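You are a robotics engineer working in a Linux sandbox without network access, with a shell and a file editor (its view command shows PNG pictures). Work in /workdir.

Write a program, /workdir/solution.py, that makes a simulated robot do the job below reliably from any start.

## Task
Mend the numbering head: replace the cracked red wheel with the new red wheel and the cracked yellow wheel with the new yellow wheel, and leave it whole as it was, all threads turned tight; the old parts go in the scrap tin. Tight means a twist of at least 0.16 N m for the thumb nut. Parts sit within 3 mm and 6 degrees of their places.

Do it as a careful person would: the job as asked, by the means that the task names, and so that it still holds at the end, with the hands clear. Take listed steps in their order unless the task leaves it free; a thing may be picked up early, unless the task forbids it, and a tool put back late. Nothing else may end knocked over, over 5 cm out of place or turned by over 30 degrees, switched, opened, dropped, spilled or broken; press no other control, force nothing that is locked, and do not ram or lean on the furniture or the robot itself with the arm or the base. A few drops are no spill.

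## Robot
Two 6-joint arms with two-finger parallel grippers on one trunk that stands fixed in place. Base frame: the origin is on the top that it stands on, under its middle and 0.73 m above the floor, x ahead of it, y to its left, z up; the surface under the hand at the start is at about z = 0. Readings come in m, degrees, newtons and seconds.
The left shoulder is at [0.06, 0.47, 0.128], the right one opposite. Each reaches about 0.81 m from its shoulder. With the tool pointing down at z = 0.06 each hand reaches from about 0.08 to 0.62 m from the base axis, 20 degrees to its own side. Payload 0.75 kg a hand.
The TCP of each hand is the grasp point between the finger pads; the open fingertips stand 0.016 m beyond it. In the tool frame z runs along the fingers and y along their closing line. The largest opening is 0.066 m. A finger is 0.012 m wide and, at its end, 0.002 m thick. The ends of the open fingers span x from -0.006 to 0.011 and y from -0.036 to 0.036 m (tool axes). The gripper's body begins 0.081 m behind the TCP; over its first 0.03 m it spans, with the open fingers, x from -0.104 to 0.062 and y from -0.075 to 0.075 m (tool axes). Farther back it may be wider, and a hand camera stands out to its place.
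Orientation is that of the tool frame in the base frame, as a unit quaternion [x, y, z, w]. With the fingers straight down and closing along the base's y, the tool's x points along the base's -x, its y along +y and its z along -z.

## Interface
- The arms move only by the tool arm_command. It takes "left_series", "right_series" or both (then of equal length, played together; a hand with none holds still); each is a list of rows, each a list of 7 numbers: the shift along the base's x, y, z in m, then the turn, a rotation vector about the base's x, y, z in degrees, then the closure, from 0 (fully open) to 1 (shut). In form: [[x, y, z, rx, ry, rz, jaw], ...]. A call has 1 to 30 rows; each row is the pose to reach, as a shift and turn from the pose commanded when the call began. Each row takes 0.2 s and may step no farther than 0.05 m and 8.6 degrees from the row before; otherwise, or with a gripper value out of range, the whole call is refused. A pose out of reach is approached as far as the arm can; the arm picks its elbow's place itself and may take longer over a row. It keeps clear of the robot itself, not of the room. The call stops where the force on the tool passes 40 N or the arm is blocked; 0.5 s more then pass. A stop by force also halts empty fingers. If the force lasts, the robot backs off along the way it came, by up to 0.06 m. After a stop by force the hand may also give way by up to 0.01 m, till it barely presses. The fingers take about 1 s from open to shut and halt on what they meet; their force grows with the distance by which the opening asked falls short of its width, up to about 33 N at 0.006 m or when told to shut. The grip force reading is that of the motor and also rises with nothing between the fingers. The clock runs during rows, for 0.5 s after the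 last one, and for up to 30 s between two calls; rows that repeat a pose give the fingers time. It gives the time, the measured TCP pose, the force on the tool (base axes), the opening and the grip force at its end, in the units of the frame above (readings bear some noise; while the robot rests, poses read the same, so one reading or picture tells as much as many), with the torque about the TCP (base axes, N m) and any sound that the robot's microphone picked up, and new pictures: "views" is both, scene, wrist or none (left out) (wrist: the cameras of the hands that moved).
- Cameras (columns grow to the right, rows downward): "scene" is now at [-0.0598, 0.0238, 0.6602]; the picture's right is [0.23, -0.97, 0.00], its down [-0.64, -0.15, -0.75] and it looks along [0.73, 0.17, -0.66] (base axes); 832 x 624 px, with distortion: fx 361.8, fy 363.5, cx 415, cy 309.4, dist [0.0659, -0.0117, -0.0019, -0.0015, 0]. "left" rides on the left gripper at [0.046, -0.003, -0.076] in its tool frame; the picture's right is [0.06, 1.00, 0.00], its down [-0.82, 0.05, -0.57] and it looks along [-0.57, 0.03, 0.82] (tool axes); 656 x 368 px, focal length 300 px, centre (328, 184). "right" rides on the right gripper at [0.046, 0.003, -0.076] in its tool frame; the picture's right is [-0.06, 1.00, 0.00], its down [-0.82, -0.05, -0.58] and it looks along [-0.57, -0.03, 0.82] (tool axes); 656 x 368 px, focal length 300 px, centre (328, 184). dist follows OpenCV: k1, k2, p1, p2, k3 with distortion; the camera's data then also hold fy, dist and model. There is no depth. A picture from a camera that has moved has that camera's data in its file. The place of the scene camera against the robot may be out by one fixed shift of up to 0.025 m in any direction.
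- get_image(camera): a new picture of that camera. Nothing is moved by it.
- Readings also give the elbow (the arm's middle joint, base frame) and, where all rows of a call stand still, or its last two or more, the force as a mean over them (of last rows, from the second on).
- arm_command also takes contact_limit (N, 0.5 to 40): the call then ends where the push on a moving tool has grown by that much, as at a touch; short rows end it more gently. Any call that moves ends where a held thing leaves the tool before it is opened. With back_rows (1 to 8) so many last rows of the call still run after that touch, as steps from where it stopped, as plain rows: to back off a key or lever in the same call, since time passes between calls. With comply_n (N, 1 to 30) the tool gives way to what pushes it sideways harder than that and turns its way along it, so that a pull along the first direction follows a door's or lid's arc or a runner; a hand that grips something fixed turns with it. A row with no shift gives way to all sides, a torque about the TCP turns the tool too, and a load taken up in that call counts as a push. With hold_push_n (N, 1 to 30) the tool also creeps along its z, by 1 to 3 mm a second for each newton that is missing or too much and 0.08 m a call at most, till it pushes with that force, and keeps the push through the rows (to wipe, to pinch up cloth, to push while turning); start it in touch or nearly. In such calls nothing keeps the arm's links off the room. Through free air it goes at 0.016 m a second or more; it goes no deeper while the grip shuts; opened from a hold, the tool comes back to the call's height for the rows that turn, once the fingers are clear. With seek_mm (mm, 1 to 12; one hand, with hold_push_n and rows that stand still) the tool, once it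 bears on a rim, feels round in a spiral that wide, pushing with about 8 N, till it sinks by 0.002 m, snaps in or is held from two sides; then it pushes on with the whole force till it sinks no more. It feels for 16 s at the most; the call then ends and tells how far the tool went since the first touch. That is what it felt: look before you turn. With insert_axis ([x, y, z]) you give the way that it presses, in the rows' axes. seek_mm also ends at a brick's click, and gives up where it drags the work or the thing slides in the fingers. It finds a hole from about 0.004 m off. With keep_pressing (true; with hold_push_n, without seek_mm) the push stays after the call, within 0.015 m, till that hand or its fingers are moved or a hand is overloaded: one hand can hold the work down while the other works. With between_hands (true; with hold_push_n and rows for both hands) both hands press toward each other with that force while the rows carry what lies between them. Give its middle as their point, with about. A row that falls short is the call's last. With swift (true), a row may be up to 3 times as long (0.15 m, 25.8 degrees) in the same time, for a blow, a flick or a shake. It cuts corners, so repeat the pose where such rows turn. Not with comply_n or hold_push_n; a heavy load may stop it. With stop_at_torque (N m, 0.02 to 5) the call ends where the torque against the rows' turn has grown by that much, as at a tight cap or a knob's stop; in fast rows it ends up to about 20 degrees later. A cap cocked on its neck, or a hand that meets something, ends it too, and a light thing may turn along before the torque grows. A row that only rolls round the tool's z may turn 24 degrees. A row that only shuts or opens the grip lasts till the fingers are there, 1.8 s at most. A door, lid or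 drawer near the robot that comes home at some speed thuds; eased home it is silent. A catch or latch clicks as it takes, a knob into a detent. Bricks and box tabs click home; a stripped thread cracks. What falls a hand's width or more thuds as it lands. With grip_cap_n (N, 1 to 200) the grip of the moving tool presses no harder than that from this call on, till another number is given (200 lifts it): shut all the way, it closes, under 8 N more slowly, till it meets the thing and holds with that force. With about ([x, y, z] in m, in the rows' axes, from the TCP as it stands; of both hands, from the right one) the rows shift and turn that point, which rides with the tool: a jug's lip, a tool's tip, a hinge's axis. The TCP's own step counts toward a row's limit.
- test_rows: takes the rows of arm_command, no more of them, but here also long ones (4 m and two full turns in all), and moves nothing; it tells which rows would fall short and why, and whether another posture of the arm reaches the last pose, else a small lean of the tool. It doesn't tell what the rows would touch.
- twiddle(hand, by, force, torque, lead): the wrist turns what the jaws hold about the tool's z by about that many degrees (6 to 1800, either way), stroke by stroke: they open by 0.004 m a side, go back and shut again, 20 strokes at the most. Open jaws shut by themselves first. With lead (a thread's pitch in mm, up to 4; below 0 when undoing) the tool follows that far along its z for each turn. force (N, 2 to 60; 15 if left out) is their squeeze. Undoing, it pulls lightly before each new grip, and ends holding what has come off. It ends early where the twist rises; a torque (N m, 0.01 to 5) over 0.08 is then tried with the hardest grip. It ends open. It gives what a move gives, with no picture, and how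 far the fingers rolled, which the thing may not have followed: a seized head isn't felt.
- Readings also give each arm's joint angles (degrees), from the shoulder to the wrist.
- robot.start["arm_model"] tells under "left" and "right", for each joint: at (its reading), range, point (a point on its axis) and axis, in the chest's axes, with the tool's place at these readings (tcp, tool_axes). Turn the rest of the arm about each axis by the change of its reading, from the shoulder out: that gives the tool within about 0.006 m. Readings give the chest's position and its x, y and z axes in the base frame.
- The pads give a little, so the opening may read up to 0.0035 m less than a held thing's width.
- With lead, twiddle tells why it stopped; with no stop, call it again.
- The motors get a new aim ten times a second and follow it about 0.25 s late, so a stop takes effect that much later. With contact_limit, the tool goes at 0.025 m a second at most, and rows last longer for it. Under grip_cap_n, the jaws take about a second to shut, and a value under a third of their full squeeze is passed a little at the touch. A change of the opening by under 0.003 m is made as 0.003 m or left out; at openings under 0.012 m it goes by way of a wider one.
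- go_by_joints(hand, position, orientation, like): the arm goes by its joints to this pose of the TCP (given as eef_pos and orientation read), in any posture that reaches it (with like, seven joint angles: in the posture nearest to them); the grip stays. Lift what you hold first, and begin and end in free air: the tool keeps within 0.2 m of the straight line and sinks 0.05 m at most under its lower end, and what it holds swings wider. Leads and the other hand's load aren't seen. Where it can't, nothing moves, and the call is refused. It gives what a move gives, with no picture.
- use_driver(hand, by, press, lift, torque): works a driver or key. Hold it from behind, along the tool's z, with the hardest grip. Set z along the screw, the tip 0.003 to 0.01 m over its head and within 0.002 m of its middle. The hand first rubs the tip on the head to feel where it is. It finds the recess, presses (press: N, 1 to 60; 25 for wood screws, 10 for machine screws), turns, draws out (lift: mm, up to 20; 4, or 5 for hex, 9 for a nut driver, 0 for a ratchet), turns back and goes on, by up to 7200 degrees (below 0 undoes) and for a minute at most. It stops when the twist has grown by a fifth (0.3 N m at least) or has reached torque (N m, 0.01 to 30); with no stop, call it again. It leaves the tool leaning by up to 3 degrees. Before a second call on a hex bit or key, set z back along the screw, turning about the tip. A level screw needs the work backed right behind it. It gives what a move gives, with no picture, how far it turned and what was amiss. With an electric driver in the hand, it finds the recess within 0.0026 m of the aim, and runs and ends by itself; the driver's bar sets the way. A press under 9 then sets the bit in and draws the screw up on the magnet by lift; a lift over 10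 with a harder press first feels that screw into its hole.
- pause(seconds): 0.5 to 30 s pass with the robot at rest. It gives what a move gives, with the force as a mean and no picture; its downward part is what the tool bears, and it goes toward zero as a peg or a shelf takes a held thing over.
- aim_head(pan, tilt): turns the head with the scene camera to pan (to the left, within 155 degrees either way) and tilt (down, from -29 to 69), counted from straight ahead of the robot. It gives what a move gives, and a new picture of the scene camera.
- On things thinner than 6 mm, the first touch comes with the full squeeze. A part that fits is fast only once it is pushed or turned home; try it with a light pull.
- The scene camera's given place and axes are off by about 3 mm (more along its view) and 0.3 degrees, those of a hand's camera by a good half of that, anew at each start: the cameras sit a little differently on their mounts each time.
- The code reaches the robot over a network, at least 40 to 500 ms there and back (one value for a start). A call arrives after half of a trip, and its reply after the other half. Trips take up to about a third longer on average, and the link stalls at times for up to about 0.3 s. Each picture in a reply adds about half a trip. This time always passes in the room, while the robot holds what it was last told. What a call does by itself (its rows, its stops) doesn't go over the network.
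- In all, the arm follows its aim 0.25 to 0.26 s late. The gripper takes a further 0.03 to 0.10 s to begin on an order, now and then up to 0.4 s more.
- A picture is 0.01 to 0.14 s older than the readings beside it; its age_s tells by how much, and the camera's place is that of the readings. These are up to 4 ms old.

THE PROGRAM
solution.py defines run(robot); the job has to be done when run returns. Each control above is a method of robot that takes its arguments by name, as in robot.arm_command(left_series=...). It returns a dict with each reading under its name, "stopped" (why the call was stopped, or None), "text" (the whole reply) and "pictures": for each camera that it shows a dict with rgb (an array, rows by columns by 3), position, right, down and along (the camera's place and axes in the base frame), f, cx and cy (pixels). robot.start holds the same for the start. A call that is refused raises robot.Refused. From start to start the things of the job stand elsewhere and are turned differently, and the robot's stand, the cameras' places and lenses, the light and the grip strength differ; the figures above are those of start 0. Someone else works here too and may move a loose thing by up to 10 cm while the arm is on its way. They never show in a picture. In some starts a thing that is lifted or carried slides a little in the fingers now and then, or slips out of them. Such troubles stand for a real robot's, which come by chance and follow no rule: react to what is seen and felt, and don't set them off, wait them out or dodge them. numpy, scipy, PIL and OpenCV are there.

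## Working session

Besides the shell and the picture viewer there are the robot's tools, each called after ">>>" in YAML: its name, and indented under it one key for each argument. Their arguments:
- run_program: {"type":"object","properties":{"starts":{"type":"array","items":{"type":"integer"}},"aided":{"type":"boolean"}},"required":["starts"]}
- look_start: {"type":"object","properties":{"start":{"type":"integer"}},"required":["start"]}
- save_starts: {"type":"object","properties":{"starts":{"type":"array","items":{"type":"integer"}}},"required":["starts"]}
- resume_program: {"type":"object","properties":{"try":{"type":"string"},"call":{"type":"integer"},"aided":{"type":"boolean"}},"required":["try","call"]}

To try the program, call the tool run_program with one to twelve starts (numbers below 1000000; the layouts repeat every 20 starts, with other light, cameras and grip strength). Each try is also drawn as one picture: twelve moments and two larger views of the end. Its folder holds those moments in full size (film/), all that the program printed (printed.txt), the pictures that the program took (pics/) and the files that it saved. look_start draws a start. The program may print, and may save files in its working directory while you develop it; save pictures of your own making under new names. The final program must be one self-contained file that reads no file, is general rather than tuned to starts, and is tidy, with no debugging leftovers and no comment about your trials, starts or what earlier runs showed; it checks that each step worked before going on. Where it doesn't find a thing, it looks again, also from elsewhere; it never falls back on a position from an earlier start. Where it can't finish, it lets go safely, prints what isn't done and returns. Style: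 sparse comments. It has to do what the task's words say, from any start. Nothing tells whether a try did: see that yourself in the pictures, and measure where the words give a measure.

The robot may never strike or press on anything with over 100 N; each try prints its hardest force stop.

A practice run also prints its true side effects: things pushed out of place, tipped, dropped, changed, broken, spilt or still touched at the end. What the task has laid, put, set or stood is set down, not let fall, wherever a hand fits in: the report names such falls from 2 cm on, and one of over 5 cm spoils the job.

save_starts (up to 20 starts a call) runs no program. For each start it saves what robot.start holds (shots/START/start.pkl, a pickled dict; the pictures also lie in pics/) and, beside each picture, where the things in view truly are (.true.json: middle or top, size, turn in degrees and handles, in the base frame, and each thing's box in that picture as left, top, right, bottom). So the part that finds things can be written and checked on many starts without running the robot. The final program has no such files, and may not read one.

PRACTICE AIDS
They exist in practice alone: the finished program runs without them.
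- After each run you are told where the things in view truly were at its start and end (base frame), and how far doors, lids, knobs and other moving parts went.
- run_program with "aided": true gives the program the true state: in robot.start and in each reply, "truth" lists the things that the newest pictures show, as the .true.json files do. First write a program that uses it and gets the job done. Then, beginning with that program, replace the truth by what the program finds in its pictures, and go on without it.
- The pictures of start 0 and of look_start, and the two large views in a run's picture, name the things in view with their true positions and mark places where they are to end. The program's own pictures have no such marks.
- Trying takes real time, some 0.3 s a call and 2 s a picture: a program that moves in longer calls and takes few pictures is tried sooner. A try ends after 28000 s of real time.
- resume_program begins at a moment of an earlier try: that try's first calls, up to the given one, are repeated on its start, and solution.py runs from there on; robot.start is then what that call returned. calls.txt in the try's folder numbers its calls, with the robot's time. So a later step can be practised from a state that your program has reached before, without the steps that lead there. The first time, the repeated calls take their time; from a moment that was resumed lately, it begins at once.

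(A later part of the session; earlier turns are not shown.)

```bash
cd /workdir && ls runs/054_start166 runs/054_start166/film | head -50; tail -15 runs/054_start166/calls.txt | cut -c1-400; sed -n 1399,1705p solution.py
```

```text
runs/054_start166:
calls.txt
film
film.png
pics
printed.txt
solution.py

runs/054_start166/film:
00_0s.png
01_24s.png
02_59s.png
03_83s.png
04_122s.png
05_152s.png
06_213s.png
07_267s.png
08_371s.png
09_464s.png
10_607s.png
11_666s.png
520 648.8 s arm_command
521 649.8 s arm_command
522 650.8 s arm_command
523 651.6 s arm_command
524 652.7 s arm_command
525 653.7 s arm_command
526 653.8 s get_image
527 654.8 s arm_command
528 656.2 s arm_command
529 657.4 s arm_command
530 658.4 s arm_command
531 658.5 s get_image
532 662.6 s arm_command
533 663.6 s arm_command
534 665.8 s arm_command
    # The steps of the job

    def strip(self, part):
        self.take_off(part)
        self.inspected = False
        taker = self.reacher(self.worker, self.berth(part), 0.02) if part.cracked else self.worker
        if not part.cracked or taker is not self.worker:
            self.put_aside(self.worker, taker)

    def berth(self, part):
        """The place for a cracked wheel: the far end of the tin, or midway in the room that the other one leaves."""
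        end = self.tin_size[0] * MM / 2
        for other in self.parts:
            if other is not part and other.at is not None and self.in_tin(other.at):
                x = (inv(self.tin) @ other.at)[0, 3]
                return self.tin @ pose([(x - math.copysign(end + 0.015, x)) / 2, 0, 0])
        ends = [self.tin @ pose([side * (end - 0.037), 0, 0]) for side in (-1, 1)]
        return max(ends, key=lambda W: apart(W, self.head))

    def scrap(self, part):
        hand = self.worker if self.worker.part is part else self.reacher(self.worker, self.berth(part), 0.02)
        if hand.part is not part:
            self.get(hand, part)
        if hand.part is part:
            self.lay_in_tin(hand)
            hand.rise(self.cruise())
            view = hand.look()
            W = self.recognise(view, part, part.at, 0.03)
            if W is None or not self.see_tin(view) or not self.in_tin(W):
                raise Trouble(f'the {part.name} does not lie in the tin')
            part.at = W
        part.scrapped = True

    def lay_in_tin(self, hand):
        part = hand.part
        for _ in range(3):
            tools = [self.berth(part) @ down(a, [0, 0, 0.025]) for a in (0, 180)]
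            yaw = 180 * self.easiest(hand, tools, hand.width + 0.008)[0]
            if self.see_tin(self.glance(hand, self.tin @ down(yaw) @ pose([0.065, 0, 0]))):
                break
        else:
            raise Trouble('the tin is not where it was')
        self.travel(hand, self.berth(part) @ down(yaw))
        hand.settle(self.berth(part) @ down(yaw, [0, 0, 0.07]), 0.004, 0.01, 3, tries=3)
        view, solids = self.see_held(hand), tin(*self.tin_size)
        W, q = max((fit(view, solids, self.tin @ pose([0, y, z]), 1, ((0.001, 0.004, 0.004), (1, 1, 2)), (8, 4))
                    for y in np.arange(-0.009, 0.01, 0.003) for z in (-0.005, 0, 0.005)), key=quality)
        if q < 0.4:
            raise Trouble('the tin is not where it was')
        self.tin = self.on_board(W[:2, 3], heading(W))
        hand.settle(self.berth(part) @ down(yaw, [0, 0, 0.052]), 0.002, 0.005, 2, tries=3)
        self.lower(hand, self.berth(part) @ down(yaw, [0, 0, 0.025]), self.tin[2, 3] + 0.004, hand.width + 0.008)

    def mount(self, part):
        hand = self.worker
        self.get(hand, part)
        self.bring_over_shaft()
        self.slide_down(part.seat)
        hand.release(part.opening(self.s))
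        hand.rise(hand.T[2, 3] + 0.035)
        seen = self.see_on_shaft(self.see_head(), part, [part.seat])
        if not seen or not part.seated:
            raise Trouble(f'the {part.name} does not sit right')
        self.doubt = None

    def bring_over_shaft(self):
        hand, part = self.worker, self.worker.part
        self.doubt = part
        view = self.glance(hand, self.on_shaft(SHAFT_TOP) @ inv(hand.hold))
        W, q = max(self.track_head(view, 0.012), key=quality)
        if q < 0.55 or apart(W @ up(0.1), self.head) > 0.013:
            raise Trouble('the head is not where it was')
        self.travel(hand, self.on_shaft(SHAFT_TOP) @ inv(hand.hold))
        hand.settle(self.on_shaft(SHAFT_TOP + 20) @ inv(hand.hold), 0.002, 0.005, 1, tries=3)
        self.see_held(hand)
        if lean(hand.hold) > 12 or np.linalg.norm((hand.hold - hand.taken)[:3, 3]) > 0.006:
            raise Trouble(f'the {part.name} has slid in the fingers')
        self.hover()

    def hover(self):
        self.worker.settle(self.on_shaft(SHAFT_TOP + 6) @ inv(self.worker.hold), 0.0008, 0.0025, 1, tries=3)

    def slide_down(self, seat):
        """Puts the held part on the shaft. One that holds fast above its seat is left there."""
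        part = self.worker.part
        if not self.feel_down(seat) and self.draw(step=0.004):
            raise Trouble(f'the {part.name} does not go down the shaft')
        self.stack.append(part)
        part.level, part.turn = seat, 0.0

    def feel_down(self, seat):
        """Lowers the held part, feeling for the way where it catches; True once it is down or holds fast."""
        hand, spirals = self.worker, [3, 3, 4.5, 4.5, 6]
        for _ in range(36):
            d, w = hand.off(self.on_shaft(seat) @ inv(hand.hold))
            steer = 0.6 * (self.height() > SHAFT_TOP)
            step = 0.004 if self.height() > 92 else 0.014
            hand.shift([*steer * d[:2], -np.clip(0.002 - d[2], 0.002, step)], w / 2, step=0.006)
            if self.height() < seat + 2.2 and hand.force[2] > 4.5 or self.height() < seat - 4:
                return True
            if hand.force[2] > 6:
                if not spirals:
                    break
                caught = self.height()
                hand.shift(rest=3, hold_push_n=6, seek_mm=spirals.pop(0))
                if self.height() > max(caught - 1.5, SHAFT_TOP - 4) and apart(hand.T @ hand.hold, self.head) > 0.0035:
                    if not self.draw(step=0.004):
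                        return True
                    self.hover()
                elif hand.part is self.nut:
                    return True
        return False

    def nut_yaw(self, twist):
        return self.worker.bearing(self.head) + twist - heading(self.head)

    def grip_nut(self, twist):
        """Takes the nut with the wrist wound up, and bears down so that the loose block stays put."""
        self.doubt = self.nut
        self.worker.rise(self.cruise())
        self.grasp(self.worker, self.nut, self.nut.grip(self.nut_yaw(twist), self.s))
        self.worker.shift(rest=7, hold_push_n=PUSH)

    def turn_nut(self, twist, **options):
        return self.worker.roll(twist - self.worker.twist(self.worker.T), hold_push_n=PUSH, **options)

    def leave_nut(self):
        """Stops bearing down before it lets go, or the fingers would drop onto the plate and jolt the wheels."""
        if self.worker.force[2] > 2:
            self.worker.shift([0, 0, 0.007])
        self.worker.release(self.nut.opening(self.s))

    def unscrew(self):
        hand, loose, self.tight = self.worker, 0, False
        for _ in range(18):
            self.grip_nut(-STROKE)
            high = self.nut.level > THREAD_TOP - 2
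            if high and not loose and self.draw(step=0.004):
                return
            if not loose:
                before = hand.read
                self.turn_nut(45 - STROKE)
                loose = int(abs(hand.torque[2]) < 0.14 and apart(before, hand.read) < 0.003)
            if loose:
                self.turn_nut(STROKE)
                loose += 1
                if (high or loose > 6) and self.draw(step=0.004):
                    return
            self.leave_nut()
        raise Trouble('the thumb nut does not come off')

    def screw_on(self):
        hand, part = self.worker, self.nut
        if part not in self.stack:
            self.get(hand, part)
            turn = yawed(heading(inv(hand.hold)[:3, :3] @ DOWN) - self.nut_yaw(STROKE - 15))
            hand.hold, hand.taken = hand.hold @ turn, hand.taken @ turn
            self.bring_over_shaft()
            self.slide_down(THREAD_TOP)
            self.turn_nut(-STROKE, stop_at_torque=0.12)
            if self.height() > THREAD_TOP + 2.5 and self.draw(step=0.004):
                raise Trouble('the thumb nut has not taken the thread')
            self.leave_nut()
        for _ in range(14):
            if hand.part is None:
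                self.grip_nut(STROKE)
            near = part.level < part.seat + 5
            tight = self.turn_nut(-STROKE, turn=6 if near else 23, stop_at_torque=0.12) and near and self.tighten()
            self.leave_nut()
            if tight:
                break
        else:
            raise Trouble('the thumb nut does not get tight')
        hand.rise(hand.T[2, 3] + 0.03)
        self.sight(hand, part)
        self.tight, self.doubt = True, None

    def tighten(self):
        """Turns the nut on in small steps; True if it then bears well over the twist that is asked."""
        hand, twists = self.worker, [0.0]
        while np.mean(twists[-2:]) < 1.8 * TIGHT and len(twists) < 12 and hand.twist(hand.T) > -169:
            hand.roll(-2, rest=1, hold_push_n=PUSH)
            twists.append(hand.torque[2])
        return np.mean(twists[-2:]) > 1.55 * TIGHT

    def proofread(self):
        """Reads the digits of the finished head. A wheel that shows turned from every side has to be set anew."""
        hand, readings = self.worker, {part: [] for part in self.stack[:4]}
        hand.spread(SPAN)
        tools = [self.head @ down(a, [0, 0, 0.11]) @ pose([0.1, 0, 0]) for a in (-108, -72, -12, 12, 72, 108)]
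        for view in self.slants(hand, sorted(tools, key=hand.lack)[:4]):
            W, q = max(self.track_head(view, 0.025), key=quality)
            if q < 0.55:
                continue
            for part, turns in readings.items():
                turns.append(digit_turn(view, W @ up(part.seat * MM * self.s), self.s))
            readings = {part: turns for part, turns in readings.items() if abs(turns[-1]) > 5.5}
            if not readings:
                self.proved = True
                return
        for part, turns in readings.items():
            if (np.diff(np.sort(turns)) < 3.5).any():
                part.turn, part.oriented = wrap(np.median(turns), 36), False
        self.doubt = self.nut
        raise Trouble('the digits are not seen to line up')

    def empty_hands(self):
        for hand in sorted(self.hands, key=lambda hand: hand.part is not None):
            part = hand.part
            if part is not None and part not in self.stack:
                hand.part = None
                hand.shift(rest=1)
                if hand.width > hand.full - 0.008:
                    hand.part, doubt = part, self.doubt
                    self.put_aside(hand, hand)
                    self.doubt = doubt
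                    continue
                part.lost_at(self.on_board(hand.T[:2, 3]))
            if not hand.parked:
                hand.release(max(hand.width, hand.full + 0.012))
                hand.rise(self.cruise())

    def recover(self):
        """Leaves both hands empty and clear, and finds out what became of the part that was being handled."""
        self.empty_hands()
        if self.doubt is not None:
            self.inspect()

    def inspect(self):
        """Measures the head anew and looks which parts are on its shaft."""
        if self.doubt and self.doubt not in self.stack:
            self.stack.append(self.doubt)
            self.doubt.level = self.doubt.seat
        view = self.find_head(lambda: self.see_head(0.05, unsure=2))
        for part in self.stack[:-3:-1]:
            if self.see_on_shaft(view, part, np.arange(part.seat, SHAFT_TOP + 1, 4)):
                part.oriented |= part.near is not None
                part.at = part.near = None
                break
            self.stack.pop()
            part.oriented &= part.at is not None or part.shape is not wheel
            if part is self.doubt and self.unperch(view, part):
                break
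        self.inspected, self.doubt = True, None

    def unperch(self, view, part):
        """Lays a part aside if it has fallen onto the head."""
        hand, W = self.worker, self.perch(view, part)
        if W is not None:
            part.lost_at(W)
            part.seen_at(W, False)
            self.grasp(hand, part, self.any_grip(hand, part)[0])
            self.put_aside(hand, hand)
        return W is not None

    def steps(self):
        """What remains to be done, from how things stand now."""
        wanted = [self.white, self.red, self.blue, self.yellow, self.plate, self.nut]
        right = 0
        while right < len(self.stack) and self.stack[right] is wanted[right] and wanted[right].seated:
            right += 1
        steps = [('find the things', self.survey)] * (not self.surveyed)
        lost = [part for part in self.parts if part.near is not None]
        steps += [(f'find the {part.name}', self.locate, self.worker, part) for part in lost]
        loose = [part for part in self.parts if part.cracked and not part.scrapped and part not in self.stack]
        for part in loose + self.stack[right:][::-1]:
            steps += [(f'take off the {part.name}', self.strip, part)] * (part in self.stack)
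            steps += [(f'scrap the {part.name}', self.scrap, part)] * part.cracked
        steps += [('check the stripped head', self.inspect)] * (not self.inspected)
        steps += [(f'put on the {part.name}', self.mount, part) for part in wanted[right:-1]]
        steps += [('tighten the thumb nut', self.screw_on)] * (right < len(wanted) or not self.tight)
        return steps + [('check the digits', self.proofread)] * (not self.proved)

    def attempt(self, step, *args):
        """Does a step or, if the last one failed, puts things straight instead; True if that worked."""
        try:
            if self.trouble:
                self.recover()
                self.trouble = None
            else:
                step(*args)
        except (Trouble, self.robot.Refused) as trouble:
            self.trouble = trouble
        return not self.trouble

    def run(self):
        failures = Counter()
        while self.steps():
            name, *step = self.steps()[0]
            failures[name] += not self.attempt(*step)
            if failures[name] > PATIENCE:
                print(f'Stopped, as {self.trouble}. Not done: ' + ', '.join(step[0] for step in self.steps()) + '.')
                break
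        for _ in range(PATIENCE):
            self.doubt = self.trouble = None
            if self.attempt(self.withdraw):
                return
        print(f'The hands are not clear, as {self.trouble}.')

    def withdraw(self):
        self.empty_hands()
        for hand in self.hands:
            self.park(hand)


def run(robot):
    Job(robot).run()
```

View /workdir/runs/054_start166/film.png

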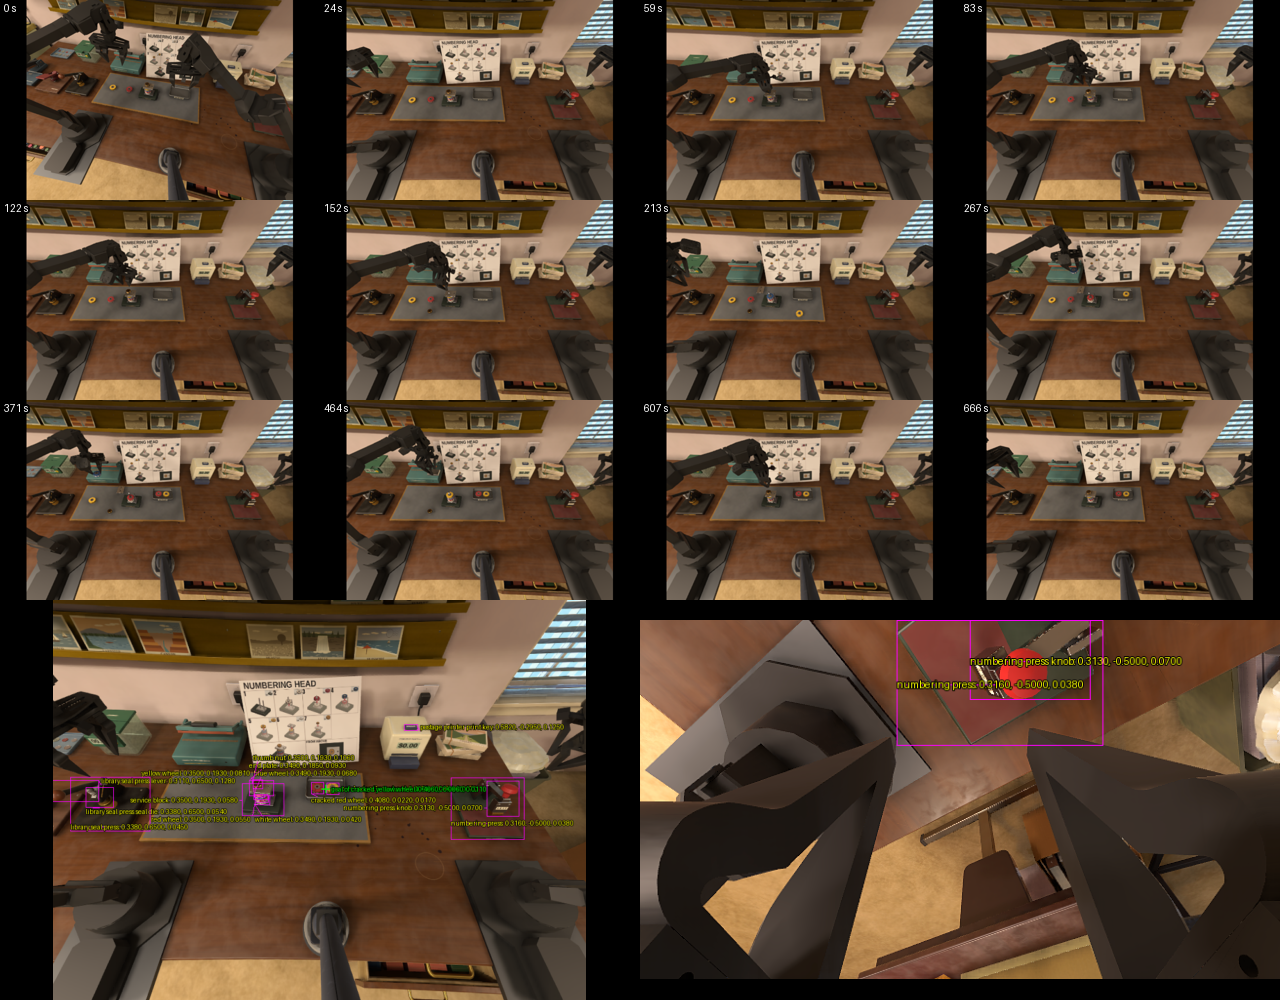

